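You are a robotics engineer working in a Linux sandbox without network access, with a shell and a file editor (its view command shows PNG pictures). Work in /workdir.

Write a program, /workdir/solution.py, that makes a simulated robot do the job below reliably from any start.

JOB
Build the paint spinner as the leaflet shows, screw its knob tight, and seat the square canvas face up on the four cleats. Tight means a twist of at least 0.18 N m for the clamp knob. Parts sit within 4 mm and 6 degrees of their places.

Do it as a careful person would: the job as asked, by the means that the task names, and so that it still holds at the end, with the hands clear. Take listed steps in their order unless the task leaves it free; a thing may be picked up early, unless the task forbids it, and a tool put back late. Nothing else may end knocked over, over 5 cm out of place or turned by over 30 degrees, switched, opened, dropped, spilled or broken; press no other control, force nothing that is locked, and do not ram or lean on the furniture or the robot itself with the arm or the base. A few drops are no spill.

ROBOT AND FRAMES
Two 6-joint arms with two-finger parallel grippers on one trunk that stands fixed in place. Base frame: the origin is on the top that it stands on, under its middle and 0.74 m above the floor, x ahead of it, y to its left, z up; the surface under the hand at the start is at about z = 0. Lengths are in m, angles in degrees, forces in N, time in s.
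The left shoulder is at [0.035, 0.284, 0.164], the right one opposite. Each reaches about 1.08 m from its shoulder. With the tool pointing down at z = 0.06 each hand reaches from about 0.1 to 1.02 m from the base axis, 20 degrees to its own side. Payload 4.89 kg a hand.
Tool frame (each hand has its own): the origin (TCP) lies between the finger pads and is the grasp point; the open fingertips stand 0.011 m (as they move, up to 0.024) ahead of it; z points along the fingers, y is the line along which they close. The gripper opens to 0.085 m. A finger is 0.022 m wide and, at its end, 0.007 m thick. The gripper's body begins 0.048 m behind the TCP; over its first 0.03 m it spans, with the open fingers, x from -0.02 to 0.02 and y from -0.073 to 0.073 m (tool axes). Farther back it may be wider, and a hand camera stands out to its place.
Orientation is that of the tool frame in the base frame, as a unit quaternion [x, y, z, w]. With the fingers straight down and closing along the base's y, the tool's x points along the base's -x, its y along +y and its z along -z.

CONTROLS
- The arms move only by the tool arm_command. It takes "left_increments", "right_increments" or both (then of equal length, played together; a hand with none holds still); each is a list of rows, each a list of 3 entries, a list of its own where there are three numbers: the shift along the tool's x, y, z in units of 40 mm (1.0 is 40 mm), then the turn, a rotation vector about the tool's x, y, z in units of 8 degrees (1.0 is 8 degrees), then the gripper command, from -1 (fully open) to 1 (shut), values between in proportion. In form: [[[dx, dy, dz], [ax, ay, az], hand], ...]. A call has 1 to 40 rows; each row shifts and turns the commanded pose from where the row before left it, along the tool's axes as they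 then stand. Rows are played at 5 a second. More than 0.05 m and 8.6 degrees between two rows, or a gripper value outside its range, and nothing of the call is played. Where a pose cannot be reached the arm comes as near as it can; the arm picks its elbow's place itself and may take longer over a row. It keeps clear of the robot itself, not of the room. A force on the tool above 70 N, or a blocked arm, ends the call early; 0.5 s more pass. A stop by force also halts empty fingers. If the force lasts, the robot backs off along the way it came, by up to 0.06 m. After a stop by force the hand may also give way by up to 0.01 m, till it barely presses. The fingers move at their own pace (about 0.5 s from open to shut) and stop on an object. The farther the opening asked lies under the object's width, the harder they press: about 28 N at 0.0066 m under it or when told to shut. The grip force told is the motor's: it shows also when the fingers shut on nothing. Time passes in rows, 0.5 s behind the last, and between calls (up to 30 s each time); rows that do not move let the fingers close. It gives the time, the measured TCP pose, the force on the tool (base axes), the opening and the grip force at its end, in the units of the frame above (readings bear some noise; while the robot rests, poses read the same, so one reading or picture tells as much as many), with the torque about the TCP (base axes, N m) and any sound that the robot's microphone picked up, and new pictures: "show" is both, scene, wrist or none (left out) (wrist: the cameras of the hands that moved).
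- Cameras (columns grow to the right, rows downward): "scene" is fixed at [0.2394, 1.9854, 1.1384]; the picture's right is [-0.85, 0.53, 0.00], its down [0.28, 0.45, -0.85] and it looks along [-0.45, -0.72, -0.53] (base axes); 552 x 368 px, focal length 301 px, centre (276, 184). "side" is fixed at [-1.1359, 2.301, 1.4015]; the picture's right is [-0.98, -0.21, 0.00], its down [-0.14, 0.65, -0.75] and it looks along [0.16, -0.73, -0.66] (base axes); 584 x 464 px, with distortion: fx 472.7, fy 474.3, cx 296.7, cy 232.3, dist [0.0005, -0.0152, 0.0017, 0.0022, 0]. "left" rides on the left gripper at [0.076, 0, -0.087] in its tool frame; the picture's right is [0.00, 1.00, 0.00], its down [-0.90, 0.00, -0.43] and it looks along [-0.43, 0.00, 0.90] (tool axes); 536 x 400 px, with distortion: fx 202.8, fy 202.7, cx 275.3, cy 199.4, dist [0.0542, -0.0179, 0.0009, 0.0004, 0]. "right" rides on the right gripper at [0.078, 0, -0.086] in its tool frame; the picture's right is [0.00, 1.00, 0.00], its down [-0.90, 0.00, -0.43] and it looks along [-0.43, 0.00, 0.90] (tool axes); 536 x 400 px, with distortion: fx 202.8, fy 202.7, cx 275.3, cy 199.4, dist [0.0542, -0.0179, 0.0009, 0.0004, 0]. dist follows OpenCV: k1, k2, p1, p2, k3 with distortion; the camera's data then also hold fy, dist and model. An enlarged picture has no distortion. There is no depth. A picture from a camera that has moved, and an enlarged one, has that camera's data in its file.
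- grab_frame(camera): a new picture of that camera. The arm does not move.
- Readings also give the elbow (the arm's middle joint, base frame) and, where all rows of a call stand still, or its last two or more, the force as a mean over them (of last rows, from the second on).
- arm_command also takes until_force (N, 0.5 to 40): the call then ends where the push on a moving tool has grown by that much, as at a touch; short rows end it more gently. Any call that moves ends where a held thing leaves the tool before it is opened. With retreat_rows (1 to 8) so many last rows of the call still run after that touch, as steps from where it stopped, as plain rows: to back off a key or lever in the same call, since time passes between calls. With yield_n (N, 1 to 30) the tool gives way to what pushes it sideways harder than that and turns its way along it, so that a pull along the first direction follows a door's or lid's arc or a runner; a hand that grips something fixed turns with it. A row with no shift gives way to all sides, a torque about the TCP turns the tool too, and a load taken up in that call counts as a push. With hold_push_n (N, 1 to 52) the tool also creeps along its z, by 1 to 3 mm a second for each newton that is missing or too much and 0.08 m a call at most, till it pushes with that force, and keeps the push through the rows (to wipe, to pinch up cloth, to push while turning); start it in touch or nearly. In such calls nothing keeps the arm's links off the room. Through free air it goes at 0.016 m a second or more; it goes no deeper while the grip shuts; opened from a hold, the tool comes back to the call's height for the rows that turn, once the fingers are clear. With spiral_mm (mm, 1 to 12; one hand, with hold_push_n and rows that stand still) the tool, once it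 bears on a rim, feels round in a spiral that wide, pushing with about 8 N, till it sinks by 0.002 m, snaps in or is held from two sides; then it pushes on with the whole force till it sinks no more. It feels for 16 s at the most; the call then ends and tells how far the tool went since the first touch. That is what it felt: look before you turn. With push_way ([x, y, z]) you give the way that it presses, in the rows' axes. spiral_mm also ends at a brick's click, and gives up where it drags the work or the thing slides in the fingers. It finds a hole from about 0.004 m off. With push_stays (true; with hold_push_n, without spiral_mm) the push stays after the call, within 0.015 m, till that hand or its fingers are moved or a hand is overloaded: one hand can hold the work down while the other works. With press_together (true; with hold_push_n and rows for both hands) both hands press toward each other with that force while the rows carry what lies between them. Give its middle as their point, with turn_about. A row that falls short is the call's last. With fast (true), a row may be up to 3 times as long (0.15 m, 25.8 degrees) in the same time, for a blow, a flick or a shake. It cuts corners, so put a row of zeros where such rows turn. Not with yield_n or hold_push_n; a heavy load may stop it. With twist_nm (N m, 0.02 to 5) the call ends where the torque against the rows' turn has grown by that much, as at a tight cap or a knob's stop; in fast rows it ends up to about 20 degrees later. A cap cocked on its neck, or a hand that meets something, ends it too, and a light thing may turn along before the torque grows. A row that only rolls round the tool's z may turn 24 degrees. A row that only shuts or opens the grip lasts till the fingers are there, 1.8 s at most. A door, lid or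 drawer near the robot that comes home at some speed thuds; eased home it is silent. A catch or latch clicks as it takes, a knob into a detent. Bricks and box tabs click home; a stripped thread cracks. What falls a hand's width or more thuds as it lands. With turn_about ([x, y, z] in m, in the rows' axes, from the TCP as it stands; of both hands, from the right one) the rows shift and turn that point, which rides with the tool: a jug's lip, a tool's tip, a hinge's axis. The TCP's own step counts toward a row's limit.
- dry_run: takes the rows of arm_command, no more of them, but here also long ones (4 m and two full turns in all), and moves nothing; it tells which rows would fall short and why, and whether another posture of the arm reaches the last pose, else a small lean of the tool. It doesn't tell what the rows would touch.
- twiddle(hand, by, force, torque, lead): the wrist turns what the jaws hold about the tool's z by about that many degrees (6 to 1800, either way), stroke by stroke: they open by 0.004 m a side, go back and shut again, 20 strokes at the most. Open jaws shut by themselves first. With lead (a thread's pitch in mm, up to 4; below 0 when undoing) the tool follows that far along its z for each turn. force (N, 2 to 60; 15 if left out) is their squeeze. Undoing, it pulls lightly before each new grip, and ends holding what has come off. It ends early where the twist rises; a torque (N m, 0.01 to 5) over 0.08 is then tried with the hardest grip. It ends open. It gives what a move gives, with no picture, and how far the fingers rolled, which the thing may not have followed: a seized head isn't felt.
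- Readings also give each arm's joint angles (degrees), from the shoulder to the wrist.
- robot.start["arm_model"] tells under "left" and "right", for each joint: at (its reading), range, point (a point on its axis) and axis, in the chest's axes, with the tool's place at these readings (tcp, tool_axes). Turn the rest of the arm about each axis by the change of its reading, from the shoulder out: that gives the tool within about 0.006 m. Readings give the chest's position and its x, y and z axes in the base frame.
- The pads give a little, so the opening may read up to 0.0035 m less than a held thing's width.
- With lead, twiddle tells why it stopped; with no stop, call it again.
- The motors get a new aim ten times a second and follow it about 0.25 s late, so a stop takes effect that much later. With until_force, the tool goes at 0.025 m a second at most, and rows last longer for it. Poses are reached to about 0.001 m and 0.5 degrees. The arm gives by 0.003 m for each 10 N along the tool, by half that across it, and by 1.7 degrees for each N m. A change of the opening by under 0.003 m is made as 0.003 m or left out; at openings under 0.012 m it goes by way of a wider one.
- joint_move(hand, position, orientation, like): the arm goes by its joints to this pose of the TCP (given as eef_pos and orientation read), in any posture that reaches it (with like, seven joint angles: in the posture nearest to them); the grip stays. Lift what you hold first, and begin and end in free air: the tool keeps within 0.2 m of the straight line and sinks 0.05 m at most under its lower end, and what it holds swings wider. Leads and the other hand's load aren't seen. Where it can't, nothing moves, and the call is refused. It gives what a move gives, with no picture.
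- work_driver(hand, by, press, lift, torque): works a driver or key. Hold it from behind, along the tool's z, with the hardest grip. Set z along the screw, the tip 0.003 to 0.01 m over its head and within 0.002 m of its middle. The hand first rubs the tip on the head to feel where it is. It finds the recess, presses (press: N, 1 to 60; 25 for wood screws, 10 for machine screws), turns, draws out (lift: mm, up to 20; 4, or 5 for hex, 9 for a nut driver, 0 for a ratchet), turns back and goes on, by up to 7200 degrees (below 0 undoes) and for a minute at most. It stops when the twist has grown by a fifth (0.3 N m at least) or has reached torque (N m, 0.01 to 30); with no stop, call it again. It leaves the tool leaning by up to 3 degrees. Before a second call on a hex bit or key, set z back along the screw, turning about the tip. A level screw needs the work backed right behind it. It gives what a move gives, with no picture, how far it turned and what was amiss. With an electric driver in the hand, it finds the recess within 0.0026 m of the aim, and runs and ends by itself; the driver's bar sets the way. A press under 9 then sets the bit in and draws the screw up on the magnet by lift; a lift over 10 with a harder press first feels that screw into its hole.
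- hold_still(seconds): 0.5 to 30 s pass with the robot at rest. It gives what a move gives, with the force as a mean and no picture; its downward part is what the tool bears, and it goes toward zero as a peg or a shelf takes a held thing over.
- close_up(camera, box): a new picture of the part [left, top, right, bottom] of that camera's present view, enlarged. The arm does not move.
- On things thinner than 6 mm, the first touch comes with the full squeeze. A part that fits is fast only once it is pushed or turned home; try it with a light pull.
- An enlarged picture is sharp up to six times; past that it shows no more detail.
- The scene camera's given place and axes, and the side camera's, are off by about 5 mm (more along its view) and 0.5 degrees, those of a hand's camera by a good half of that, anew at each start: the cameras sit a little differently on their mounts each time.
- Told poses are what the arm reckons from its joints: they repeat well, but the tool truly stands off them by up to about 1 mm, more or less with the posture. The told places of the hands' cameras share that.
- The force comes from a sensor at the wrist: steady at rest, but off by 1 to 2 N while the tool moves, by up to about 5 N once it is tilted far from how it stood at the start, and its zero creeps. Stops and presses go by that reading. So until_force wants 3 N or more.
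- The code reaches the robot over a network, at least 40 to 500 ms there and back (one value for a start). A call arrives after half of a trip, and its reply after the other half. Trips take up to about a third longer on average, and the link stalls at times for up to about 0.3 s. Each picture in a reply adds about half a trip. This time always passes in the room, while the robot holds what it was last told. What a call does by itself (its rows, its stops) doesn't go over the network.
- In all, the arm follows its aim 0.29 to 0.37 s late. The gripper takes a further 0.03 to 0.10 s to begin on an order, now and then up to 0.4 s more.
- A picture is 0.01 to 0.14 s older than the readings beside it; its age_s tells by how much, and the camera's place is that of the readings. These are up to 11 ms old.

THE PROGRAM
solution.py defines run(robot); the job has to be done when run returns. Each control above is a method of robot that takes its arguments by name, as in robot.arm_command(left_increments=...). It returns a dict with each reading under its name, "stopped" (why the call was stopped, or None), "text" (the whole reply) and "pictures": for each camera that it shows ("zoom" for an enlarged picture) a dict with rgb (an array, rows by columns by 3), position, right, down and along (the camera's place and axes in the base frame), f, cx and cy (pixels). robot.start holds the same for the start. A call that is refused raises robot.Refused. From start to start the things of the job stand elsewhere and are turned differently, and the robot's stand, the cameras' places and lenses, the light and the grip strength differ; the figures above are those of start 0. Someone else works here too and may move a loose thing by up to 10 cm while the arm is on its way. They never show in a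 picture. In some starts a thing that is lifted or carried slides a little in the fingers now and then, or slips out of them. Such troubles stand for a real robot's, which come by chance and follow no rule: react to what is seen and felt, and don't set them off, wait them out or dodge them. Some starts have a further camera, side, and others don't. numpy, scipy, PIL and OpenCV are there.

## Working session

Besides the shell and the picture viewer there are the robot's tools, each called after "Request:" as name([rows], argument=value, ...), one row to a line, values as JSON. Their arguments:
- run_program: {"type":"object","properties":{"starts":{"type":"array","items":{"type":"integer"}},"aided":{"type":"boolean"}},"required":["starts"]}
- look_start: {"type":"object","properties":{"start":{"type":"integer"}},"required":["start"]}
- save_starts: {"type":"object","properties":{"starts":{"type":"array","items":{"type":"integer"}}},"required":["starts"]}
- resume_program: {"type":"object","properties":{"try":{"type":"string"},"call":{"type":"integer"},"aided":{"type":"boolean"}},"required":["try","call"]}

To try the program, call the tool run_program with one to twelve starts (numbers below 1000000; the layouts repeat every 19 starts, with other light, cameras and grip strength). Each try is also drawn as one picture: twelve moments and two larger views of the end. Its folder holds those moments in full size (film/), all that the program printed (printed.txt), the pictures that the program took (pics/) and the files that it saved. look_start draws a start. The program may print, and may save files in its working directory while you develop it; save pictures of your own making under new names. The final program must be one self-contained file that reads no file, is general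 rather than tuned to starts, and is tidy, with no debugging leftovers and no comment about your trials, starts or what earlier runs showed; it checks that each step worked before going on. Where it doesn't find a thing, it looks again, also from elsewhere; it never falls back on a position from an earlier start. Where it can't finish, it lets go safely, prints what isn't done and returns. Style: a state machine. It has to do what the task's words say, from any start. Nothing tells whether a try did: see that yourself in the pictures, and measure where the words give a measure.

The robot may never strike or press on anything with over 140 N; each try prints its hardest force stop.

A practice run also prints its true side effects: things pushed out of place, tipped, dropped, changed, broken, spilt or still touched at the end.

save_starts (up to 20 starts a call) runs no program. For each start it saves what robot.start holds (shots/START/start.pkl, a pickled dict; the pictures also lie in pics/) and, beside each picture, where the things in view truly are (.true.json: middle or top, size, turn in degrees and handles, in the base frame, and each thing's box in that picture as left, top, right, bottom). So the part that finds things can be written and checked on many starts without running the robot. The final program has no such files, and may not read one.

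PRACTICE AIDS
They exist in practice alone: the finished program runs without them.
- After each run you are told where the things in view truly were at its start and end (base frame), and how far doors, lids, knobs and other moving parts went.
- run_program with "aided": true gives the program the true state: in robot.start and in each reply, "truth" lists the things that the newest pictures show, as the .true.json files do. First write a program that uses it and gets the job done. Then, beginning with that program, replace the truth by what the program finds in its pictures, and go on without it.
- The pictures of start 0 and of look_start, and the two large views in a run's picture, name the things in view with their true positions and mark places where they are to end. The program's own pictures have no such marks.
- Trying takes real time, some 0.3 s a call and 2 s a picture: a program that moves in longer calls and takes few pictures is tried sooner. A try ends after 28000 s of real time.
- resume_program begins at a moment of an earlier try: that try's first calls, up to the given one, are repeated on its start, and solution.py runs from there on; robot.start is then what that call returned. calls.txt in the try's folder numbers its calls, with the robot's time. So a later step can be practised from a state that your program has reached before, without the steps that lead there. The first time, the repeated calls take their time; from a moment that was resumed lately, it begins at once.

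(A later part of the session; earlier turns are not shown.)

```bash
cd /workdir; cat src/d_shapes.py
```

```text
# ------------------------------------------------------------------------------------------ shapes

class Solid:
    """A convex body, given by its corners."""

    def __init__(self, corners):
        hull = ConvexHull(corners)
        self.corners, self.triangles = hull.points[hull.vertices], hull.points[hull.simplices]
        self.planes = hull.equations[np.unique(hull.equations.round(4), axis=0, return_index=True)[1]]
        self.middle = (self.corners.min(0) + self.corners.max(0)) / 2
        self.radius = np.linalg.norm(self.corners - self.middle, axis=1).max()

    def distance(self, points):
        """A lower bound of each point's distance; it is negative inside."""
        return (points @ self.planes[:, :3].T + self.planes[:, 3]).max(1)

    def hides(self, points, eye, grown):
        """Which points the body, grown all round by so much, hides from the eye."""
        here = points @ self.planes[:, :3].T + self.planes[:, 3] - grown
        slope = self.planes[:, :3] @ eye + self.planes[:, 3] - grown - here
        crossing = -here / np.where(np.abs(slope) < 1e-12, 1e-12, slope)
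        enters = np.where(slope <= -1e-12, crossing, 0).max(1, initial=0)
        return enters < np.where(slope > -1e-12, crossing, 1).min(1, initial=1)

    def edges(self):
        touches = np.abs(self.corners @ self.planes[:, :3].T + self.planes[:, 3]) < 1e-6
        return [(self.corners[a], self.corners[b]) for a, b in itertools.combinations(range(len(touches)), 2)
                if (touches[a] & touches[b]).sum() >= 2]

    def skin(self, spacing):
        """Points all over the surface."""
        points = [self.corners]
        for a, b, c in self.triangles:
            n = int(np.ceil(max(norm(b - a), norm(c - a), norm(c - b)) / spacing * 1.3))
            i, j = np.nonzero(np.add.outer(np.arange(n + 1), np.arange(n + 1)) <= n)
            points.append(a + np.outer(i / n, b - a) + np.outer(j / n, c - a))
        points = np.vstack(points)
        return points[np.unique(np.round(points / (0.7 * spacing)), axis=0, return_index=True)[1]]


def block(xs, ys, zs):
    """A box between the given bounds, in millimetres like the solids below."""
    return Solid(np.array(list(itertools.product(xs, ys, zs))) * MM)


def prism(outline, ends, axis=2):
    return Solid(np.array([np.insert(np.array(corner, float), axis, end) for corner in outline for end in ends]) * MM)


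def lathe(profile, at=(0, 0), sides=24):
    """A turned body; the profile lists (radius, height)."""
    rim = np.array([heading(a) for a in np.arange(sides) * 360 / sides])
    return Solid(np.vstack([rim * r + (*at, z) for r, z in profile]) * MM)


class Shape:
    """A rigid thing as convex solids, with the edges that show in pictures.

    `turned` are profiles about its z axis, `blocks` solids with sharp edges, `bulk` solids whose
    edges do not show; `rings` (x, radius, z) and `lines` are further edges, all in millimetres.
    Of a `rounded` shape only the silhouette shows.
    """

    def __init__(self, name, colour=None, turned=(), blocks=(), bulk=(), rings=(), lines=(), symmetry=0,
                 rounded=False):
        self.name, self.colour, self.symmetry, self.rounded = name, colour, symmetry, rounded
        self.solids = [lathe(profile) for profile in turned] + list(blocks) + list(bulk)
        self.corners = np.vstack([solid.corners for solid in self.solids])
        self.middle = (self.corners.min(0) + self.corners.max(0)) / 2
        self.height = self.corners[:, 2].max()
        self.radius = np.linalg.norm(self.corners - self.middle, axis=1).max()
        spacing = np.clip(self.radius / 14, 1.5 * MM, 4 * MM)
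        points, tangents, flanks = [np.empty((0, 3))], [np.empty((0, 3))], [np.empty((0, 3))]
        for x, r, z in np.array(list(rings) + [(0, *p) for profile in turned for p in profile]).reshape(-1, 3) * MM:
            count = max(16, int(2 * np.pi * r / spacing))
            rim = np.array([heading(a) for a in np.arange(count) * 360 / count])
            points.append(rim * r + (x, 0, z))
            tangents.append(np.cross(UP, rim))
        for a, b in [edge for solid in blocks for edge in solid.edges()] + list(np.array(lines) * MM):
            points.append(self._spread(a, b, spacing))
            tangents.append(np.tile(unit(b - a), (len(points[-1]), 1)))
        for profile in turned:
            for a, b in zip(np.array(profile[:-1]) * MM, np.array(profile[1:]) * MM):
                along = self._spread(a, b, spacing)
                flanks.append(np.c_[along, np.full(len(along), (b[0] - a[0]) / (b[1] - a[1]))])
        self.points, self.tangents, self.flanks = np.vstack(points), np.vstack(tangents), np.vstack(flanks)

    @staticmethod
    def _spread(a, b, spacing):
        count = int(round(norm(b - a) / spacing))
        return a + np.outer((np.arange(count) + 0.5) / max(count, 1), b - a)

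    def skin(self):
        return np.vstack([solid.skin(0.012 if self.radius > 0.06 else 0.008) for solid in self.solids])

    def outline(self, eye):
        """The points of its edges that show from this eye, and the edges' directions, in its frame."""
        r, z, slope = self.flanks.T
        cosine = (r + slope * (eye[2] - z)) / max(norm(eye[:2]), 1e-6)
        r, z, slope, cosine = (np.tile(v[np.abs(cosine) < 0.95], 2) for v in (r, z, slope, cosine))
        angle = np.arctan2(eye[1], eye[0]) + np.arccos(cosine) * np.repeat((-1, 1), len(r) // 2)
        rim = np.c_[np.cos(angle), np.sin(angle), 0 * angle]
        points = np.vstack([self.points, rim * r[:, None] + np.outer(z, UP)])
        tangents = np.vstack([self.tangents, unit(rim * slope[:, None] + UP)])
        shows = ~self.hides(points + 4 * MM * self.rounded * unit(points - eye), eye, -0.06 * MM)
        return points[shows], tangents[shows]

    def hides(self, points, eye, grown):
        hidden, rays = np.zeros(len(points), bool), unit(points - eye)
        for solid in self.solids:
            to = solid.middle - eye
            near = ~hidden & (to @ to - (rays @ to) ** 2 < (solid.radius + 2 * abs(grown)) ** 2)
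            if near.any():
                hidden[near] = solid.hides(points[near], eye, grown)
        return hidden

    def distance(self, points):
        return np.min([solid.distance(points) for solid in self.solids], axis=0)


ARM_HOLES = (48, 69, 90, 111)       # mm from the middle of an arm; the cleats go into the second
HOLE_RINGS = ((5.6, 12), (4.25, 10.7), (4.25, 0))
THREAD_PITCH = 1.25                 # mm


def arm_shape(name, colour, notch_up):
    low, high = (0, 6) if notch_up else (6, 12)
    face = 12 if notch_up else 0
    sides = [((-122, 12 - face), (122, 12 - face)), ((-11.5, 6), (11.5, 6))]
    sides += [((s * x, z), (s * x2, z2)) for s in (-1, 1)
              for x, z, x2, z2 in ((11.5, face, 122, face), (122, 0, 122, 12), (11.5, 6, 11.5, face))]
    lines = [((x, y, z), (x2, y, z2)) for y in (-11, 11) for (x, z), (x2, z2) in sides]
    lines += [((s * x, -11, z), (s * x, 11, z)) for s in (-1, 1) for x, z in ((122, 0), (122, 12), (11.5, face))]
    return Shape(name, colour, symmetry=180, lines=lines,
                 bulk=[block((-122, -11.5), (-11, 11), (0, 12)), block((11.5, 122), (-11, 11), (0, 12)),
                       block((-12, 12), (-11, 11), (low, high))],
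                 rings=[(s * x, r, z) for s in (-1, 1) for x in ARM_HOLES for r, z in HOLE_RINGS]
                 + [(0, 4.4, high), (0, 5.7, low)])


FOOT = Shape("foot", "blue", turned=[[(67.5, 0), (67.5, 7), (30, 19)], [(17, 19), (17, 24)],
                                     [(6, 24), (6, 54.5), (4.5, 56)]])
SPINDLE_TIP = Shape("spindle", turned=[[(6, 54.5), (4.5, 56)]])
BEARING = Shape("bearing", "grey", turned=[[(15.9, 0), (15.9, 10)]],
                rings=[(0, 7.2, 0), (0, 15.9, 3.4), (0, 15.9, 6.6), (0, 7.2, 10)])
LUG = np.array([(x, y, z) for near, z in ((11.5, 32), (11.5, 39.7), (13.3, 42.5))
                for x, y in ((near, near), (near, 26.1), (26.1, near))]) * MM
HUB = Shape("hub", "teal", symmetry=90, rings=[(0, 7.5, 0)],
            turned=[[(14.8, 0), (14.8, 25.5)], [(29, 25.5), (29, 32)], [(4, 32), (4, 58.5), (3.1, 59.5)]],
            blocks=[Solid(LUG * (a, b, 1)) for a in (-1, 1) for b in (-1, 1)])
LOWER_ARM = arm_shape("lower arm", "white", notch_up=True)
UPPER_ARM = arm_shape("upper arm", "yellow", notch_up=False)
HOLE = Shape("hole", bulk=[block((-6, 6), (-6, 6), (10, 10.6))], rings=[(0, r, z) for r, z in HOLE_RINGS[:2]])
WASHER = Shape("washer", "brass", turned=[[(15, 0), (15.5, 0.5), (15.5, 3.5), (15, 4)]],
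               rings=[(0, 5.5, 0), (0, 5.5, 4)])
KNOB = Shape("knob", "black", turned=[[(9, 0), (9, 4.6)], [(17.6, 4.6), (17.3, 16)]], rings=[(0, 5.2, 0), (0, 4.3, 16)])
CLEAT = Shape("cleat", "red", turned=[[(2.6, 0), (3.95, 1.4), (3.95, 10.9)], [(9.35, 10.9), (9.35, 34.4)],
                                      [(13.6, 34.4), (13.4, 37.6)], [(5, 37.6), (5, 45.1), (2, 48)]])
CANVAS = Shape("canvas", "white", symmetry=90, rounded=True, blocks=[block((-75.3, 75.3), (-75.3, 75.3), (0, 17))],
               lines=4 * [((x, y, 0), (x, y, 17)) for x in (-75.3, 75.3) for y in (-75.3, 75.3)])   # to weigh more
BACKS = {CANVAS: Shape("inner rim of the frame", blocks=[block((-58.5, 58.5), (-58.5, 58.5), (0, 0.2))]),
         KNOB: Shape("boss", turned=[[(9, 0), (9, 4.6)]])}

BOARD_SIZE = np.array([330, 820, 9]) * MM
WASHER_STAND = np.array([-110, -180, 17]) * MM
RACK = pose(np.array([93.5, -250, 85]) * MM, turn((0, 0, -90)) @ turn((90, 0, 0)))   # the canvas in the board's rack
BUSHES = Shape("bushes", bulk=[lathe([(12.5, 9), (12.5, 21)], (-30, y), 8) for y in (-170, -225, -280, -335)])
PEGS = Shape("pegs and rack", bulk=BUSHES.solids + [block((x, x + 8), (-300, -200), (9, 34)) for x in (67.5, 94.5)]
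             + [lathe([(6, 9), (6, 34)], (-100, 290), 8), lathe([(11, 9), (11, 17), (3, 28)], (-110, -180), 8)])
BOARD = Shape("board", blocks=[block((-165, 165), (-410, 410), (0, 9))], bulk=PEGS.solids)
LEAFLETS = Shape("leaflets", bulk=[prism([(168, 0), (168, 8), (345, 270), (385, 270), (385, 0)], (-275, 760), axis=1)])
ROOM = Shape("room", bulk=[block((-450, 400), (-800, 900), (-500, 0)), block((375, 900), (-1500, 1500), (0, 1500)),
                           block((-1200, 900), (-1300, -745), (0, 1500))])
MAST = Shape("camera mast", bulk=[lathe([(48, 0), (48, 45), (35, 95)], sides=12),
                                  block((-75, 88), (-32, 32), (90, 135)),
                                  prism([(-22, 100), (28, 100), (-90, 950), (-150, 950)], (-24, 24), axis=1)])


@functools.cache
def finger_shape(opening):
    """The fingers and the palm in the tool frame, opened to so many whole millimetres."""
    half, tip = opening / 2, fingertip_reach(opening * MM) / MM
    knuckle = np.interp(opening, (0, 45, 85), (62, 68, 69)), np.interp(opening, (0, 45, 85), (-69, -80, -93))
    pad = [(half, tip), (half + 7.5, tip), (half + 7.5, tip - 38), (half, tip - 38)]
    joint = [(half + y, tip - z) for y, z in ((2, 20), (9, 20), (31, 46), (31, 56), (2, 52))]
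    link = [(half + 2, tip - 39), (half + 13, tip - 39), (half + 14, tip - 48), (19, -82), (6, -76)]
    lever = [(half + 19, tip - 50), (half + 31, tip - 50), knuckle, (30, -92), (30, -76)]
    fingers = [prism([(side * y, z) for y, z in outline], (-x, x), axis=0)
               for side in (-1, 1) for outline, x in ((pad, 11), (joint, 13.5), (link, 19.5), (lever, 14))]
    return Shape("fingers", bulk=fingers + [block((-35, 35), (-39, 39), (-105, -68))])


WRIST = Shape("wrist and camera", bulk=[
    lathe([(40, -160), (40, -95)], sides=12), block((-57, -36), (-18, 18), (-124, -75)),
    prism([(62, -92), (88, -78), (102, -104), (38, -134), (38, -116)], (-15, 15), axis=1)])


class Thing:
    """A shape at a pose; the pose is None while it is not known."""

    def __init__(self, shape, place=None):
        self.shape, self.name, self.pose = shape, shape.name, place

    @property
    def middle(self):
        return apply(self.pose, self.shape.middle)

    @property
    def corners(self):
        return apply(self.pose, self.shape.corners)

    def hides(self, points, eye, grown=0.7 * MM):
        back = inverse(self.pose)
        return self.shape.hides(apply(back, points), apply(back, eye), grown)

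    def distance(self, points):
        return self.shape.distance(apply(inverse(self.pose), points))


class Group:
    """Things that keep their places to each other, to be fitted as one shape."""

    def __init__(self, things):
        self.things, self.middle = things, things[0].middle

    def outline(self, eye):
        pieces = []
        for thing in self.things:
            points, tangents = thing.shape.outline(apply(inverse(thing.pose), eye))
            piece = np.c_[apply(thing.pose, points), tangents @ thing.pose[:3, :3].T]
            for other in self.things:
                if other is not thing:
                    piece = piece[~other.hides(piece[:, :3], eye, -0.06 * MM)]
            pieces.append(piece)
        return np.hsplit(np.vstack(pieces), 2)


def turned_over(shape, place):
    """The pose in which the shape's body takes up the same room, the other way round."""
    return place @ pose((shape.height + BACKS[KNOB].height * (shape is KNOB)) * UP, turn((0, 180, 0)))


def most_like(shape, place, model):
    """Of the poses in which a shape looks just as at `place`, the one turned most like `model`."""
    if shape in (BEARING, WASHER) and angle_between(place[:3, 2], model[:3, 2]) > 135:
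        place = turned_over(shape, place)
    relative = place[:3, :3].T @ model[:3, :3]
    spin = np.degrees(np.arctan2(relative[1, 0] - relative[0, 1], relative[0, 0] + relative[1, 1]))
    return place @ upright((0, 0, 0), spin - wrap(spin, shape.symmetry) if shape.symmetry else spin)


def fingers_at(tool, opening):
    return Thing(finger_shape(int(np.clip(round(opening / MM), 0, 85))), tool)
```

```bash
cd /workdir; cat src/a_head.py src/b_arm.py
```

```text
"""Builds the paint spinner of the leaflet, tightens its knob and seats the canvas on the cleats.

Poses are 4 x 4 matrices in the base frame, lengths are in metres, angles in degrees.  A part's own
frame has its origin in the middle of its underside and z pointing up, as it sits in the spinner.
"""
import collections
import contextlib
import enum
import functools
import itertools
from typing import NamedTuple

import cv2
import numpy as np
from scipy.optimize import least_squares
from scipy.spatial import ConvexHull
from scipy.spatial.distance import cdist
from scipy.spatial.transform import Rotation

MM = 0.001
UP = np.array([0.0, 0.0, 1.0])


class Trouble(Exception):
    """A step did not work out."""


class Balked(Trouble):
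    """The robot would not make a move, or not all of it."""


# ---------------------------------------------------------------------------------------- geometry

def first(items):
    return items[0]


def unit(v):
    v = np.asarray(v, float)
    return v / np.maximum(np.linalg.norm(v, axis=-1, keepdims=True), 1e-12)


def norm(v):
    return float(np.linalg.norm(v))


def pose(position=(0, 0, 0), rotation=np.eye(3)):
    result = np.eye(4)
    result[:3, :3], result[:3, 3] = rotation, position
    return result


def inverse(t):
    return pose(-t[:3, :3].T @ t[:3, 3], t[:3, :3].T)


def apply(t, points):
    return np.asarray(points, float) @ t[:3, :3].T + t[:3, 3]


def shifted(t, by):
    return pose(t[:3, 3] + by, t[:3, :3])


def turn(vector):
    """The rotation matrix of a rotation vector given in degrees."""
    return cv2.Rodrigues(np.radians(np.asarray(vector, float)))[0]


def turn_vector(rotation):
    return Rotation.from_matrix(rotation).as_rotvec(degrees=True)


def heading(azimuth):
    return np.array([np.cos(np.radians(azimuth)), np.sin(np.radians(azimuth)), 0.0])


def azimuth_of(v):
    return float(np.degrees(np.arctan2(v[1], v[0])))


def angle_between(a, b):
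    return float(np.degrees(np.arccos(np.clip(unit(a) @ unit(b), -1, 1))))


def swing(a, b):
    """The shortest rotation that takes direction a to direction b."""
    axis = np.cross(a, b)
    return turn(unit(axis if norm(axis) > 1e-9 else (1, 0, 0)) * angle_between(a, b))


def is_near(a, b, distance, angle):
    change = inverse(a) @ b
    return norm(change[:3, 3]) < distance and norm(turn_vector(change[:3, :3])) < angle


def divide(waypoints, step):
    """The poses that lead straight from waypoint to waypoint, in steps of this length and 8 degrees at most."""
    poses = []
    for last, goal in zip(waypoints, waypoints[1:]):
        shift, spin = goal[:3, 3] - last[:3, 3], turn_vector(last[:3, :3].T @ goal[:3, :3])
        count = max(1, int(np.ceil(max(norm(shift) / step, norm(spin) / 8) - 1e-6)))
        poses += [pose(last[:3, 3] + shift * k, last[:3, :3] @ turn(spin * k)) for k in np.arange(1, count + 1) / count]
    return poses


def wrap(angle, period=360.0):
    return (angle + period / 2) % period - period / 2


def upright(position, yaw=0.0):
    return pose(position, turn((0, 0, yaw)))


def quarter_turns(t):
    return [t @ upright((0, 0, 0), yaw) for yaw in range(0, 360, 90)]


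def tilt_of(t):
    return angle_between(t[:3, 2], UP)


def is_face_up(t):
    return tilt_of(t) < 55


def is_face_down(t):
    return tilt_of(t) > 125


def yaw_of(t):
    return azimuth_of(t[:3, 0])


def tool_down(yaw=0.0, pitch=0.0):
    """Fingers down, the camera looking toward `yaw`; `pitch` swings the fingertips that way too."""
    return turn((0, 0, yaw)) @ turn((0, -pitch, 0)) @ np.diag([-1.0, 1.0, -1.0])


# -------------------------------------------------------------------------------------------- arms

FULL_OPENING = 0.085
JOINTS = (0, 1, 3, 4, 5, 6)         # of the seven that are told, the third does not move


def fingertip_reach(opening):
    """How far the fingertips stand ahead of the TCP; they swing forward as they close."""
    return float(np.interp(opening, (0, 0.015, 0.03, 0.045, 0.06, 0.072, 0.085),
                           (0.024, 0.0243, 0.0237, 0.022, 0.0192, 0.016, 0.0112)))


class Kinematics:
    """Closed-form model of one six-joint arm, with its lengths taken from the robot's arm model."""

    def __init__(self, model, chest):
        points, axes = np.array(model["point"]) + chest, np.array(model["axis"])
        across = axes[1]
        self.side = -np.sign(axes[0][2])
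        self.base = points[0]
        self.upper = norm(np.cross(points[3] - points[1], across))
        self.fore = norm(np.cross(points[4] - points[3], across))
        self.offset = abs((points[5] - points[0]) @ across)
        self.wrist = abs((points[6] - points[5]) @ axes[5])
        self.hand = abs((np.array(model["tcp"]) + chest - points[5]) @ axes[6])
        self.limits = np.array(model["range"])[list(JOINTS)]

    def _plane(self, swivel):
        ahead = heading(-self.side * swivel)
        return ahead, self.side * np.array([ahead[1], -ahead[0], 0.0])

    def _chain(self, q):
        ahead, inward = self._plane(q[0])
        lift, bend, pitch, roll = np.radians([q[1], q[1] + q[2], q[1] + q[2] - q[3], q[4]])
        elbow = self.base + self.upper * (np.cos(lift) * UP + np.sin(lift) * ahead)
        wrist = elbow + self.fore * (np.cos(bend) * UP + np.sin(bend) * ahead)
        link = np.cos(pitch) * ahead - np.sin(pitch) * UP
        along = np.cos(roll) * inward - np.sin(roll) * (np.cos(pitch) * UP + np.sin(pitch) * ahead)
        return inward, elbow, wrist, link, along

    def forward(self, q):
        inward, _, wrist, link, along = self._chain(q)
        x = turn(-self.side * q[5] * along) @ -link
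        position = wrist + self.offset * inward + self.wrist * link + self.hand * along
        return pose(position, np.column_stack([x, np.cross(along, x), along]))

    def solve(self, tool, branch=1, margin=4.0):
        """Joint angles with the elbow up and the fifth joint of the sign `branch`, or None."""
        along = tool[:3, 2]
        centre = tool[:3, 3] - self.hand * along - self.base
        radius = norm(centre[:2])
        if radius < self.offset + 0.03:
            return None
        swivel = wrap(-self.side * azimuth_of(centre) - np.degrees(np.arcsin(self.offset / radius)))
        ahead, inward = self._plane(swivel)
        pitch = np.arctan2(-branch * along @ ahead, -branch * along[2])
        link = np.cos(pitch) * ahead - np.sin(pitch) * UP
        wrist = centre - self.wrist * link
        out, up = wrist @ ahead, wrist[2]
        cosine = (out ** 2 + up ** 2 - self.upper ** 2 - self.fore ** 2) / (2 * self.upper * self.fore)
        if abs(cosine) > 0.985:
            return None
        bend = np.arccos(cosine)
        lift = np.arctan2(out, up) - np.arctan2(self.fore * np.sin(bend), self.upper + self.fore * cosine)
        roll = branch * np.arccos(np.clip(along @ inward, -1, 1))
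        last = -self.side * np.arctan2(link @ tool[:3, 1], -link @ tool[:3, 0])
        q = np.r_[swivel, np.degrees([lift, bend, lift + bend - pitch, roll, last])]
        q[3] = self.limits[3, 0] + (q[3] - self.limits[3, 0]) % 360
        within = np.all(q > self.limits[:, 0] + margin) and np.all(q < self.limits[:, 1] - margin)
        return q if within else None

    def spheres(self, q):
        """The links as rows of (x, y, z, radius): those up to the elbow, and those beyond it."""
        inward, elbow, wrist, link, along = self._chain(q)
        second = wrist + self.offset * inward
        third = second + self.wrist * link

        def rods(*ends):
            return np.vstack([np.c_[np.linspace(a, b, n), np.full(n, r)] for a, b, n, r in ends])

        inner = rods((self.base * (1, 1, 0), self.base + 0.02 * UP, 5, 0.068),
                     (self.base, self.base + 0.16 * inward, 5, 0.064),
                     (self.base + 0.138 * inward, elbow + 0.138 * inward, 11, 0.054),
                     (elbow, elbow + 0.16 * inward, 4, 0.064))
        outer = rods((elbow, wrist, 11, 0.045), (wrist - 0.02 * inward, second, 5, 0.043),
                     (second - 0.025 * link, third, 4, 0.043), (third - 0.025 * along, third + 0.14 * along, 6, 0.043))
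        return inner, outer


class Arm:
    """One arm: its readings, the pose that it was last told, and its basic moves."""

    def __init__(self, rig, name):
        self.rig, self.name = rig, name
        start = rig.robot.start
        self.model = Kinematics(start["arm_model"][name], np.array(start["chest position"]))
        self.aim = self.tool
        self.opening = self.width
        self.load = None            # the part in the fingers
        self.grip = None            # its pose in the tool frame
        self.camera = Camera(self, start["pictures"][name])

    def _reading(self, key):
        return self.rig.readings[f"{self.name}_{key}"]

    @property
    def tool(self):
        return pose(self._reading("eef_pos"), Rotation.from_quat(self._reading("orientation")).as_matrix())

    @property
    def joints(self):
        return np.array(self._reading("joint angles"))[list(JOINTS)]

    @property
    def branch(self):
        return 1 if self.joints[4] >= 0 else -1

    @property
    def force(self):
        return np.array(self.rig.readings.get(f"{self.name}_mean force", self._reading("contact_force")))

    @property
    def width(self):
        return self._reading("width")

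    @property
    def other(self):
        return next(arm for arm in self.rig.arms if arm is not self)

    def rows(self, poses):
        jaws = float(np.clip(1 - 2 * self.opening / FULL_OPENING, -1, 1))
        steps = [inverse(a) @ b for a, b in zip([self.aim] + poses, poses)]
        return [[(s[:3, 3] / 0.04).tolist(), (turn_vector(s[:3, :3]) / 8).tolist(), jaws] for s in steps]

    def move(self, *waypoints, step=0.03, **options):
        """Goes straight from waypoint to waypoint; tells whether something stopped the tool."""
        return self.rig.play({self: divide([self.aim, *waypoints], step)}, **options)

    def glide(self, *waypoints, step=0.03):
        """A move through free air, which nothing should stop."""
        if self.move(*waypoints, step=step):
            raise Trouble(f"the {self.name} arm was stopped on its way")
        self._rein_in(0.001, 0.5)

    def _rein_in(self, slack, angle_slack):
        """Keeps the reckoned aim within the given slack of where the tool is read to be."""
        shift = self.tool[:3, 3] - self.aim[:3, 3]
        spin = turn_vector(self.tool[:3, :3] @ self.aim[:3, :3].T)
        shift, spin = shift * (np.abs(shift) > slack), spin * (np.abs(spin) > angle_slack)
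        shift, spin = shift - 0.3 * slack * np.sign(shift), spin - 0.3 * angle_slack * np.sign(spin)
        self.aim = pose(self.aim[:3, 3] + shift, turn(spin) @ self.aim[:3, :3])
        return bool(shift.any() or spin.any())

    def settle(self, goal, step=0.015):
        """Goes to a pose in free air as exactly as the arm's steps allow."""
        for _ in range(3):
            if self.move(goal, goal, goal, step=step):
                raise Trouble(f"the {self.name} arm was stopped on its way")
            if not self._rein_in(0.00065, 0.4):
                break

    def swing_to(self, tool, joints):
        """Goes by the joints, as it must where the wrist passes through its straight posture."""
        reply = self.rig.call("joint_move", hand=self.name, position=tool[:3, 3].tolist(),
                              orientation=Rotation.from_matrix(tool[:3, :3]).as_quat().tolist(),
                              like=np.insert(joints, 2, 0.0).tolist())
        self.aim = self.tool
        self.check_load()
        if reply["stopped"]:
            raise Trouble(f"the {self.name} arm was stopped on its way")
        if self.branch * joints[4] < 0:
            raise Trouble(f"the {self.name} wrist came out the other way round")

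    def jaws(self, opening):
        self.opening = opening
        self.move(self.aim)

    def feel(self, goal):
        """Takes one small step and gives the force that bears on the tool once it rests."""
        self.move(*[goal] * 5)
        return self.force

    @contextlib.contextmanager
    def as_if_holding(self, part, grip):
        self.load, self.grip = part, grip
        try:
            yield
        finally:
            self.load = None

    def check_load(self):
        if self.load is not None and self.width < 0.004:
            raise Trouble(f"the {self.load.name} slipped out of the fingers")


class Rig:
    """The robot with its newest readings."""

    def __init__(self, robot):
        self.robot = robot
        self.readings = robot.start
        self.bumped = False         # whether there is a sign that something has been knocked
        self.left, self.right = self.arms = [Arm(self, "left"), Arm(self, "right")]

    def call(self, control, **arguments):
        try:
            reply = getattr(self.robot, control)(**arguments)
        except self.robot.Refused as refusal:
            raise Balked(f"{control} was refused: {refusal}") from None
        if "left_eef_pos" in reply:
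            self.readings = reply
            self.bumped |= "leant on" in reply["text"] or "thud" in reply["text"]
            self.bumped |= bool(reply["stopped"]) and not {"until_force", "torque"} & arguments.keys()
            for arm in self.arms:
                if arm.load:
                    arm.load.pose = arm.tool @ arm.grip
        return reply

    def play(self, paths, **options):
        """Moves each arm through its poses, both in step; tells whether something stopped them."""
        for start in range(0, max(map(len, paths.values())), 40):
            chunks = {arm: path[start:start + 40] for arm, path in paths.items()}
            rows = {f"{arm.name}_increments": arm.rows(chunk) for arm, chunk in chunks.items()}
            reply = self.call("arm_command", **rows, **options)
            short = "out of reach" in reply["text"]
            for arm, chunk in chunks.items():
                arm.aim = arm.tool if reply["stopped"] or short or "yield_n" in options else chunk[-1]
                arm.check_load()
            if short:
                raise Balked("a pose is out of reach")
            if reply["stopped"]:
                return True
        return False


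class Pair:
    """Both hands, shut and with their cameras outward, moved like one tool midway between their fingertips."""

    # A hand's tool frame, as seen from its fingertips' inner edge
    HAND = pose(rotation=turn((0, -10, 0))) @ pose((0.011, 0, -fingertip_reach(0)))

    def __init__(self, arms, aim, spread):
        self.sides = dict(zip(arms, np.copysign(1, aim[1, 1]) * np.array([1, -1])))
        self.rig, self.aim, self.spread = arms[0].rig, aim, spread

    def hands(self, tool, spread):
        return {arm: tool @ upright((0, side * spread / 2, 0), 90 * side) @ self.HAND
                for arm, side in self.sides.items()}

    @property
    def tool(self):
        return shifted(self.aim, np.mean([(arm.tool - arm.aim)[:3, 3] for arm in self.sides], axis=0))

    @property
    def squeeze(self):
        return sum(side * arm.force for arm, side in self.sides.items()) @ self.aim[:3, 1] / 2

    def _play(self, tools, spreads, **options):
        hands = [self.hands(tool, spread) for tool, spread in zip(tools, spreads)]
        try:
            return self.rig.play({arm: [hand[arm] for hand in hands] for arm in self.sides}, **options)
        finally:
            tips = [arm.aim @ inverse(self.HAND) @ upright((0, 0, 0), -90 * side) for arm, side in self.sides.items()]
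            across = tips[1][:3, 3] - tips[0][:3, 3]
            self.aim, self.spread = shifted(tips[0], across / 2), norm(across)

    def spread_to(self, spread):
        self._play([self.aim] * 12, np.linspace(self.spread, spread, 12))

    def move(self, *waypoints, step, **options):
        tools = divide([self.aim, *waypoints], step)
        return self._play(tools, [self.spread] * len(tools), **options)

    def glide(self, *waypoints, step=0.008):
        if self.move(*waypoints, step=step):
            raise Trouble("the arms were stopped on their way")

    def feel(self, goal):
        self.glide(*[goal] * 5)
        return sum(arm.force for arm in self.sides)
```

```bash
cd /workdir; cat src/f_scene.py
```

```text
# ------------------------------------------------------------------------------------ finding things

RINGS, ARMS = (BEARING, WASHER, KNOB), (LOWER_ARM, UPPER_ARM)
WHEELS = (BEARING, KNOB)            # thick enough to come to rest on their rims
LIKELY = 0.38                       # the least merit of a sighting
PLAN_CELL = 1.25 * MM
STRAY_CANVAS = (                    # its orientation and the height of its middle: flat, and else on an edge
    [(turn((0, 0, yaw)), height) for yaw in range(0, 90, 6) for height in (0.025, 0.11)],
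    [(turn((0, 0, yaw)) @ turn((tilt, 0, 0)), 0.015 + 0.07 * np.sin(np.radians(tilt)))
     for yaw in range(0, 360, 10) for tilt in (25, 45, 68, 90)])


def level_grid(xs, ys, cell, z):
    x, y = np.meshgrid(np.arange(*xs, cell), np.arange(*ys, cell))
    return np.dstack([x, y, np.full_like(x, z)])


def ground_plan(view):
    """The places of a level grid at the height of small parts, and how the view's edges run there."""
    rows, columns = view.rgb.shape[:2]
    seen = view.on_level([(0, 0), (columns, 0), (0, rows), (columns, rows)], 0.018)
    low, high = np.maximum(seen.min(0), view.eye - 0.4), np.minimum(seen.max(0), view.eye + 0.4)
    grid = level_grid((low[0], high[0]), (low[1], high[1]), PLAN_CELL, 0.018)
    level = cv2.remap(view.rgb, np.float32(view.project(grid)), None, cv2.INTER_LINEAR, borderMode=cv2.BORDER_REPLICATE)
    return grid, edge_directions(*contrast(level, 1.0))


def peaks(grid, score, least):
    """The places at which the score is highest, the best first."""
    highest = (score == cv2.dilate(score, np.ones((21, 21)))) & (score > least)
    return grid[highest][np.argsort(-score[highest])]


def ring_hints(view):
    """Places where a disc of about the size of the bearing, washer and knob has a hole."""
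    grid, runs = ground_plan(view)
    u, v = np.meshgrid(*[np.arange(-18, 19)] * 2)
    score = 1.0
    for radius, spread in ((16.3, 1.8), (5.5, 2.2)):
        band = np.exp(-((np.hypot(u, v) * PLAN_CELL / MM - radius) / spread) ** 2)
        kernel = band / band.sum() * np.exp(2j * np.arctan2(v, u))
        match = cv2.filter2D(runs[..., 0], -1, kernel.real) + cv2.filter2D(runs[..., 1], -1, kernel.imag)
        score = score * np.maximum(match, 0) ** (2 / 3 if radius > 10 else 1 / 3)
    return [(place, 0.0) for place in peaks(grid, score, 0.2)[:6]]


def specks(view):
    """Places where anything of about that size stands out from the ground."""
    grid, runs = ground_plan(view)
    within, around = (cv2.GaussianBlur(np.linalg.norm(runs, axis=2), (0, 0), spread) for spread in (7, 16))
    return peaks(grid, within - 1.3 * around, 0.04)


def blob_hints(view, shape, mask):
    """Places and headings of the patches of a mask that are big enough to be this shape."""
    count, labels, stats, _ = cv2.connectedComponentsWithStats(cv2.morphologyEx(mask, cv2.MORPH_OPEN, np.ones((3, 3))))
    hints = []
    for label in np.flatnonzero(stats[1:, cv2.CC_STAT_AREA] > 60) + 1:
        places = view.on_level(np.argwhere(labels == label)[:, ::-1], 0.03 if shape.height > 0.03 else 0.018)
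        area = len(places) * view.pixel_size(places.mean(0)) ** 2
        if 0.2 < area / min(4 * shape.radius * shape.height, 2.5 * shape.radius ** 2):
            middle, sides, angle = cv2.minAreaRect(np.float32(places[:, :2]))
            hints.append((np.r_[middle, places[0, 2]], angle + 90 * (sides[0] < sides[1])))
    return hints


def bright_strips(view):
    """A mask of what is white, narrow, and brighter than what lies beside it."""
    blue = cv2.GaussianBlur(np.float32(view.rgb[..., 2]), (0, 0), 1)
    size = int(0.045 / view.pixel_size(view.on_level(view.centre, 0)))
    strips = (blue > 1.17 * cv2.morphologyEx(blue, cv2.MORPH_OPEN, np.ones((size, size)))) & (view.hsv[..., 2] > 0.6)
    return strips * view.mask("white")


def around(tilt, spins=(0,), step=10):
    """Orientations that lean by this much to every side, each with these turns about its own axis."""
    return [turn((0, 0, a)) @ turn((0, tilt, 0)) @ turn((0, 0, b)) for a in range(0, 360, step) for b in spins]


def ways_to_lie(shape, yaw, uneven, astray):
    """Lists of the orientations in which a part can rest, the likeliest list first."""
    def along(*rolls):
        return [turn((0, 0, yaw + d)) @ turn((roll, 0, 0)) for roll in rolls for d in np.arange(-3, 3.1, 0.75)]

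    standing = [turn((0, 0, a)) for a in np.arange(0, shape.symmetry or 1, 7.5)]
    if shape is CLEAT:
        return [standing + around(80), around(139) + (around(62) + around(98)) * uneven]
    if shape is HUB:
        return [standing, around(60, (0, 30, 60)), around(90, (0, 30, 60)) + around(140, (0, 45))]
    if shape in ARMS:
        return [along(0), along(-90, 90)]
    if shape is CANVAS:
        return [along(90)]
    leaning, upside_down = around(16, step=45) + around(27, step=30), around(180, step=360)
    return ([standing] + [leaning] * (uneven and shape is not FOOT)
            + [around(90, step=15) + upside_down * (shape is KNOB)] * (astray and shape in WHEELS))


def slid_along(view, shape, place, screens):
    """The likeliest poses along an arm's own line, where its row of holes fits in more than one way."""
    slid = [place @ pose((slide * MM, 0, 0)) for slide in range(-114, 115, 6)]
    return search(view, shape, sorted(slid, key=lambda other: norm(other - place)), 0.004, screens, keep=4)


def edge_up(place):
    """Of the four poses that the square canvas may be given, the one whose y points up most."""
    return max(quarter_turns(place), key=lambda turned: turned[2, 1])


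def right_way_round(views, shape, place, screens):
    """The pose of the canvas or the knob, turned over if what marks its back shows on the other side."""
    def back_shows(side):
        slants = {view: angle_between(view.eye - side[:3, 3], -side[:3, 2]) for view in views
                  if view.inside(view.project(side[:3, 3]))}
        facing = [view for view in sorted(slants, key=slants.get)[:2] if slants[view] < 78]
        return Fit(facing, BACKS[shape], side, (0.001, 0.001, 0.001, 0, 0, 0), screens).share if facing else 0.3

    return max(place, turned_over(shape, place), key=back_shows)


class Scene:
    """What is known of the things on the table."""

    def __init__(self):
        self.board, self.leaflets, self.room = (Thing(shape) for shape in (BOARD, LEAFLETS, ROOM))
        self.mast = Thing(MAST, np.eye(4))
        self.parts = [Thing(shape) for shape in (FOOT, BEARING, HUB, LOWER_ARM, UPPER_ARM, WASHER, KNOB,
                                                 CLEAT, CLEAT, CLEAT, CLEAT, CANVAS)]
        self.foot, self.bearing, self.hub, self.lower, self.upper, self.washer, self.knob = self.parts[:7]
        self.cleats, self.canvas = self.parts[7:11], self.parts[11]
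        self.spinner = None         # under the middle of the foot, with x along the lower arm
        self.lost = False           # whether the spinner has to be looked for anew
        self.astray = set()         # the shapes of parts that have gone missing, and may lie any way up
        self.strays = []            # cleats seen on the table while the canvas hides which ones are built in
        self.parks = {}             # for each arm, the postures in which it can wait
        self.balks = []             # postures that the robot would not take, each with that of the other arm
        self.seats = {self.foot: np.eye(4)}     # the parts that are built in, with their poses in the spinner

    @property
    def top(self):
        """The middle of the spinner at the height of its cleats."""
        return self.spinner[:3, 3] + 0.1 * UP

    @property
    def covered(self):
        """Whether the canvas is over the spinner."""
        return self.canvas.pose is not None and norm((self.canvas.pose - self.spinner)[:2, 3]) < 0.035

    @property
    def buried(self):
        """Whether the canvas lies on the spinner without being seated."""
        canvas = self.canvas
        return (canvas in self.known(*self.seats) and (is_face_up(canvas.pose) or is_face_down(canvas.pose))
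                and canvas.corners[:, 2].max() > 0.075 and norm(canvas.middle - self.top) < 0.2)

    def find_board(self, views):
        grid = level_grid((0.0, 0.8), (-0.8, 0.8), 2.5 * MM, BOARD_SIZE[2])
        wood = np.uint8(sum(sample(view.mask("wood"), view.project(grid)) for view in views) > 0)
        wood = cv2.morphologyEx(wood, cv2.MORPH_CLOSE, np.ones((3, 3)))
        wood = cv2.morphologyEx(wood, cv2.MORPH_OPEN, np.ones((9, 9)))
        best = (0, None)
        for yaw in np.arange(-20, 20.1, 1.0):
            outline = apply(upright((0, 0, 0), yaw), BOARD.solids[0].corners)[:, :2] / (2.5 * MM) + 200
            kernel = cv2.fillConvexPoly(np.zeros((401, 401), np.float32), cv2.convexHull(np.int32(outline.round())), 1)
            cover = cv2.filter2D(np.float32(wood), -1, kernel / kernel.sum(), borderType=cv2.BORDER_CONSTANT)
            if cover.max() > best[0]:
                best = cover.max(), upright(grid[cover > cover.max() - 0.002].mean(0) * (1, 1, 0), yaw)
        if best[0] < 0.6:
            raise Trouble("the board was not found")
        fit = Fit(views, BOARD, best[1], (0.02, 0.02, 0, 0, 0, 3), reach=12 * MM)
        self.board.pose = self.leaflets.pose = fit.pose
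        self.room.pose = upright(fit.pose[:3, 3])

    def off_board(self, points):
        """How far each point lies outside the board's outline; it is negative inside."""
        return (np.abs(apply(inverse(self.board.pose), points)[..., :2]) - BOARD_SIZE[:2] / 2).max(-1)

    def off_foot(self, points):
        """How far each point lies outside the foot's rim; it is negative inside."""
        middle = (np.inf, 0) if self.foot.pose is None else self.foot.pose[:2, 3]
        return np.linalg.norm(points[..., :2] - middle, axis=-1) - 0.0675

    def resting(self, shape, rotation, middle):
        """The pose of a part with its middle over this point, let down onto the table, the board or the foot."""
        place = pose(middle - rotation @ shape.middle, rotation)
        corners = apply(place, shape.corners)
        ground = BOARD_SIZE[2] * (self.off_board(corners) < 0)
        if shape is not FOOT:
            ground += np.interp(self.off_foot(corners), (-0.0375, 0), (0.019, 0.007), right=0)
        if shape is WASHER and norm((apply(self.board.pose, WASHER_STAND) - middle)[:2]) < 0.012:
            ground = WASHER_STAND[2]
        return shifted(place, UP * (ground - corners[:, 2]).max())

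    def seen_resting(self, view, shape, rotation, point):
        """The resting pose in which a part's middle shows where this point does."""
        height = apply(self.resting(shape, rotation, point), shape.middle)[2]
        return self.resting(shape, rotation, view.on_level(view.project(point), height))

    def is_uneven(self, point, things):
        """Whether a part that lies here may lean on the board's edge, the foot, a peg or one of these things."""
        props = min(thing.distance([(*point[:2], 0.018)])[0] for thing in (Thing(PEGS, self.board.pose), *things))
        return bool(min(abs(self.off_board(point)), self.off_foot(point), props) < 0.022)

    def is_over_table(self, point):
        return self.room.distance([(*point[:2], -0.04)])[0] < 0

    def open_to_view(self, view, point, screens, margin=-2 * MM):
        """Whether the point lies over the table, well within the view, and behind nothing."""
        return (view.inside(view.project(point), 12) and self.is_over_table(point)
                and not any(screen.hides([point], view.eye, margin)[0] for screen in screens)
                and not self.leaflets.hides([view.on_level(view.project(point), 0.0)], view.eye)[0])

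    def examine(self, view, shape, place, yaw, reach, screens=()):
        """How well the shape, resting near this place, explains the view, and its pose there."""
        def fitted(guess):
            loose = 1.0 if tilt_of(guess) > 1 and shape is not CANVAS else 0.1
            fit = Fit([view], shape, guess, (0.003, 0.003, 0.002 * loose, 4 * loose, 4 * loose, 6), screens)
            mirrors_the_ground = shape is BEARING and tilt_of(guess) > 45
            return fit.share if mirrors_the_ground else merit(view, shape, fit, screens), fit.pose

        def likeliest(rotations):
            guesses = [self.seen_resting(view, shape, rotation, place) for rotation in rotations]
            return max(map(fitted, search(view, shape, guesses, reach, screens, keep=3)), key=first)

        best, doubt, astray = (0.0, None), 0.55 if shape in ARMS else 0.92, shape in self.astray
        for rank, rotations in enumerate(ways_to_lie(shape, yaw, self.is_uneven(place, screens), astray)):
            if best[0] > (0.9 if shape in RINGS else 0.62):
                break
            value, found = likeliest(rotations)
            if shape in ARMS:
                value, found = max((value, found), *map(fitted, slid_along(view, shape, found, screens)), key=first)
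            if shape is KNOB and astray:
                found = likeliest([right_way_round([view], shape, found, screens)[:3, :3]])[1]
            best = max(best, (doubt ** rank * value, found), key=first)
        return best

    def sightings(self, view, shape):
        """The merits and poses of whatever looks like this shape in a wide view."""
        if shape in RINGS:
            hints = view.rings
        else:
            hints = blob_hints(view, shape, bright_strips(view) if shape is LOWER_ARM else view.mask(shape.colour))
        screens = [part for part in self.known() if part is self.canvas or part in self.seats]
        reach = 0.006 if shape in RINGS else 0.6 * shape.radius
        found = [self.examine(view, shape, place, yaw, reach, screens) for place, yaw in hints
                 if self.open_to_view(view, place, screens)]
        return [sighting for sighting in found if sighting[0] > LIKELY]

    def find_canvas(self, views):
        """Looks for the canvas in its rack, and failing that wherever it may have fallen."""
        guess, best = self.board.pose @ RACK, (0.6, None)
        for view in views:
            if view.inside(view.project(apply(guess, CANVAS.middle))):
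                fit = Fit([view], CANVAS, search(view, CANVAS, [guess], 0.04)[0], (0.003, 0.003, 0.001, 1, 2, 2))
                best = max(best, (merit(view, CANVAS, fit), fit.pose), key=first)
        self.canvas.pose = self.find_stray_canvas(views) if best[1] is None else best[1]

    def could_hold_canvas(self, place):
        """Whether a canvas so placed is over the table, outside the leaflets, and borne by table or spinner."""
        canvas = Thing(CANVAS, place)
        borne = canvas.corners[:, 2].min() < 0.035 or self.off_foot(canvas.middle) < 0.16
        return borne and self.is_over_table(canvas.middle) and self.leaflets.distance([canvas.middle])[0] > 0

    def find_stray_canvas(self, views):
        """The pose of the canvas lying, leaning or standing anywhere on the table, or None."""
        screens, leeway, best = self.known(self.canvas), (0.01, 0.01, 0.02, 8, 8, 5), (0.5, None)
        for ways in STRAY_CANVAS:
            found = []
            for view, column, row in itertools.product(views, (0.15, 0.38, 0.62, 0.85), (0.2, 0.5, 0.8)):
                pixel = np.array([column, row]) * view.rgb.shape[1::-1]
                guesses = [pose(view.on_level(pixel, height) - way @ CANVAS.middle, way) for way, height in ways]
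                for guess in search(view, CANVAS, guesses, 0.07, screens, keep=2):
                    fit = Fit([view], CANVAS, guess, leeway, screens, reach=9 * MM)
                    if self.could_hold_canvas(fit.pose):
                        found.append((merit(view, CANVAS, fit, screens), fit.pose))
            for value, place in sorted(found, key=first)[-8:]:
                seeing = [view for view in views if view.inside(view.project(apply(place, CANVAS.corners))).any()]
                if seeing:
                    fit = Fit(seeing, CANVAS, place, leeway, screens, reach=6 * MM)
                    best = max(best, (min(fit.share, value), fit.pose), key=first)
            if best[0] > 0.65:
                break
        return None if best[1] is None else edge_up(right_way_round(views, CANVAS, best[1], screens))

    def find_on_rim(self, views, shape):
        """The pose in which several views show a ring on its rim, clear of all that is known, or None."""
        screens, found, best = self.known() + [self.mast, Thing(PEGS, self.board.pose)], [], (0.47, None)
        leeway = (0.003, 0.003, 0.001, 1, 1, 10)
        for view in views:
            for place in specks(view):
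                if self.open_to_view(view, place, screens, 0.006):
                    guesses = [self.seen_resting(view, shape, rotation, place) for rotation in around(90, step=20)]
                    fit = Fit([view], shape, search(view, shape, guesses, 0.009)[0], leeway)
                    found.append((fit.share, fit.pose))
        for _, place in sorted(found, key=first)[-40:]:
            middle = apply(place, shape.middle)
            seeing = [view for view in views if self.open_to_view(view, middle, screens + [view.fingers], 0.01)]
            if len(seeing) > 1:
                fit = Fit(seeing, shape, place, leeway, reach=3 * MM)
                best = max(best, (fit.share, fit.pose), key=first)
        return best[1]

    def find_stray_cleat(self, views):
        """The pose in which several views show a further cleat, whatever it has come to rest on, or None."""
        screens, best = self.known(), (0.5, None)
        reds = {view: cv2.GaussianBlur(np.float32(view.mask("red")), (0, 0), 12) for view in views}
        rotations = [np.eye(3)] + [rotation for tilt in (40, 60, 80, 100, 139) for rotation in around(tilt)]
        for view in views:
            for place, _ in blob_hints(view, CLEAT, view.mask("red")):
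                ray = np.array([view.on_level(view.project(place), z) for z in np.arange(0.01, 0.15, 0.003)])
                votes = np.vstack([sample(red, other.project(ray)[None]) for other, red in reds.items()])
                level = votes.sum(0).argmax()
                middle, seeing = ray[level], list(itertools.compress(views, votes[:, level] > 0.25))
                if len(seeing) > 1 and min(screen.distance([middle])[0] for screen in screens) > 0.004:
                    guesses = [pose(middle - rotation @ CLEAT.middle, rotation) for rotation in rotations]
                    for guess in search(view, CLEAT, guesses, 0.006, screens, keep=2):
                        fit = Fit(seeing, CLEAT, guess, (0.004, 0.004, 0.004, 8, 8, 8), screens, reach=4 * MM)
                        best = max(best, (fit.share, fit.pose), key=first)
        return best[1]

    def find(self, views, wanted):
        """Gives the wanted parts the poses at which the views show them best, or None."""
        for part in wanted:
            part.pose = None
        if self.canvas in wanted:
            self.find_canvas(views)
        ranked = []
        for shape in {part.shape for part in wanted} - {CANVAS}:
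            found = [(value, Thing(shape, place)) for view in views for value, place in self.sightings(view, shape)]
            for value, thing in found:
                agreeing = [v for v, other in found if other is not thing and norm(other.middle - thing.middle) < 0.012]
                ranked.append((value + 0.5 * max(agreeing + [0.7 * value]), thing))
        for value, thing in sorted(ranked, key=lambda pair: -pair[0]):
            others = self.known() + [Thing(BUSHES, self.board.pose)]
            taken = any(other.distance([thing.middle])[0] < 0.004 for other in others)
            waiting = [part for part in wanted if part.shape is thing.shape and part.pose is None]
            if waiting and not taken and (thing.shape not in RINGS or value > 0.9):
                waiting[0].pose = thing.pose

    def take_stock(self, views, held):
        """Looks for the spinner, if it is lost, and for all loose parts; tells whether all were found."""
        if self.lost:
            for part in self.seats:
                part.pose = None
            self.find(views, [self.foot])
            self.lost = self.foot.pose is None
            if not self.lost:
                self.spinner = upright(self.foot.pose[:3, 3], yaw_of(self.spinner))
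            self.place_spinner(self.spinner)
        self.find(views, [part for part in self.parts if part not in self.seats and part not in held])
        for part in self.parts:
            if part.pose is None and part.shape in self.astray.intersection(WHEELS):
                part.pose = self.find_on_rim(views, part.shape)
            elif part.pose is None and part.shape in self.astray & {CLEAT}:
                part.pose = self.find_stray_cleat(views)
        self.strays = [Thing(CLEAT, place) for view in views if self.buried for _, place in self.sightings(view, CLEAT)]
        return len(self.known()) == len(self.parts) and not self.lost

    def spare_places(self, part, attitude, choice=1):
        """Poses in which the part, in this attitude, can be laid down at so many of the board's freest spots."""
        spots = apply(self.board.pose, level_grid((-0.11, 0.06), (-0.34, 0.35), 0.02, 0.03).reshape(-1, 3))
        skins = [apply(thing.pose, thing.shape.skin) for thing in self.known(part) + self.strays]
        others = np.vstack([apply(self.board.pose, PEGS.corners)] + skins)[:, :2]
        room = np.minimum(cdist(spots[:, :2], others).min(1), 0.12)
        spots = spots[np.argsort(0.1 * np.hypot(spots[:, 0] - 0.33, spots[:, 1]) - room)[:3 * choice:3]]
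        places = [self.resting(part.shape, turn((0, 0, yaw)) @ attitude, spot)
                  for spot in spots for yaw in range(0, 360, 20)]
        return [place for place in places if cdist(apply(place, part.shape.skin)[:, :2], others).min() > 0.01]

    def known(self, *but):
        return [part for part in self.parts if part.pose is not None and part not in but]

    def obstacles(self, *but):
        fixtures = (self.room, self.mast, self.board, self.leaflets)
        return [thing for thing in fixtures if thing.pose is not None] + self.known(*but)

    def freest_yaw(self):
        """How to turn the cross so that it hangs least over the parts that are still to be fetched."""
        def crowding(yaw, parts):
            ends = np.array([self.spinner[:3, 3] + r * heading(yaw) for r in (-0.12, -0.08, 0.08, 0.12)])
            gaps = [cdist(ends[:, :2], apply(part.pose, part.shape.skin)[:, :2]).min() for part in parts]
            return sum(np.exp(-gap / 0.025) for gap in gaps)

        def cost(yaw):
            return (abs(wrap(yaw - 45, 90)) / 2000 + crowding(yaw, self.known(*earlier))
                    + crowding(yaw + 90, self.known(self.upper, *earlier)))

        earlier = (self.hub, self.lower, *self.seats)
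        return min(range(0, 180, 5), key=cost)

    def build_in(self, part, seat):
        self.seats[part], part.pose = seat, self.spinner @ seat

    def place_spinner(self, place):
        self.spinner = place
        for part, seat in self.seats.items():
            part.pose = place @ seat
```

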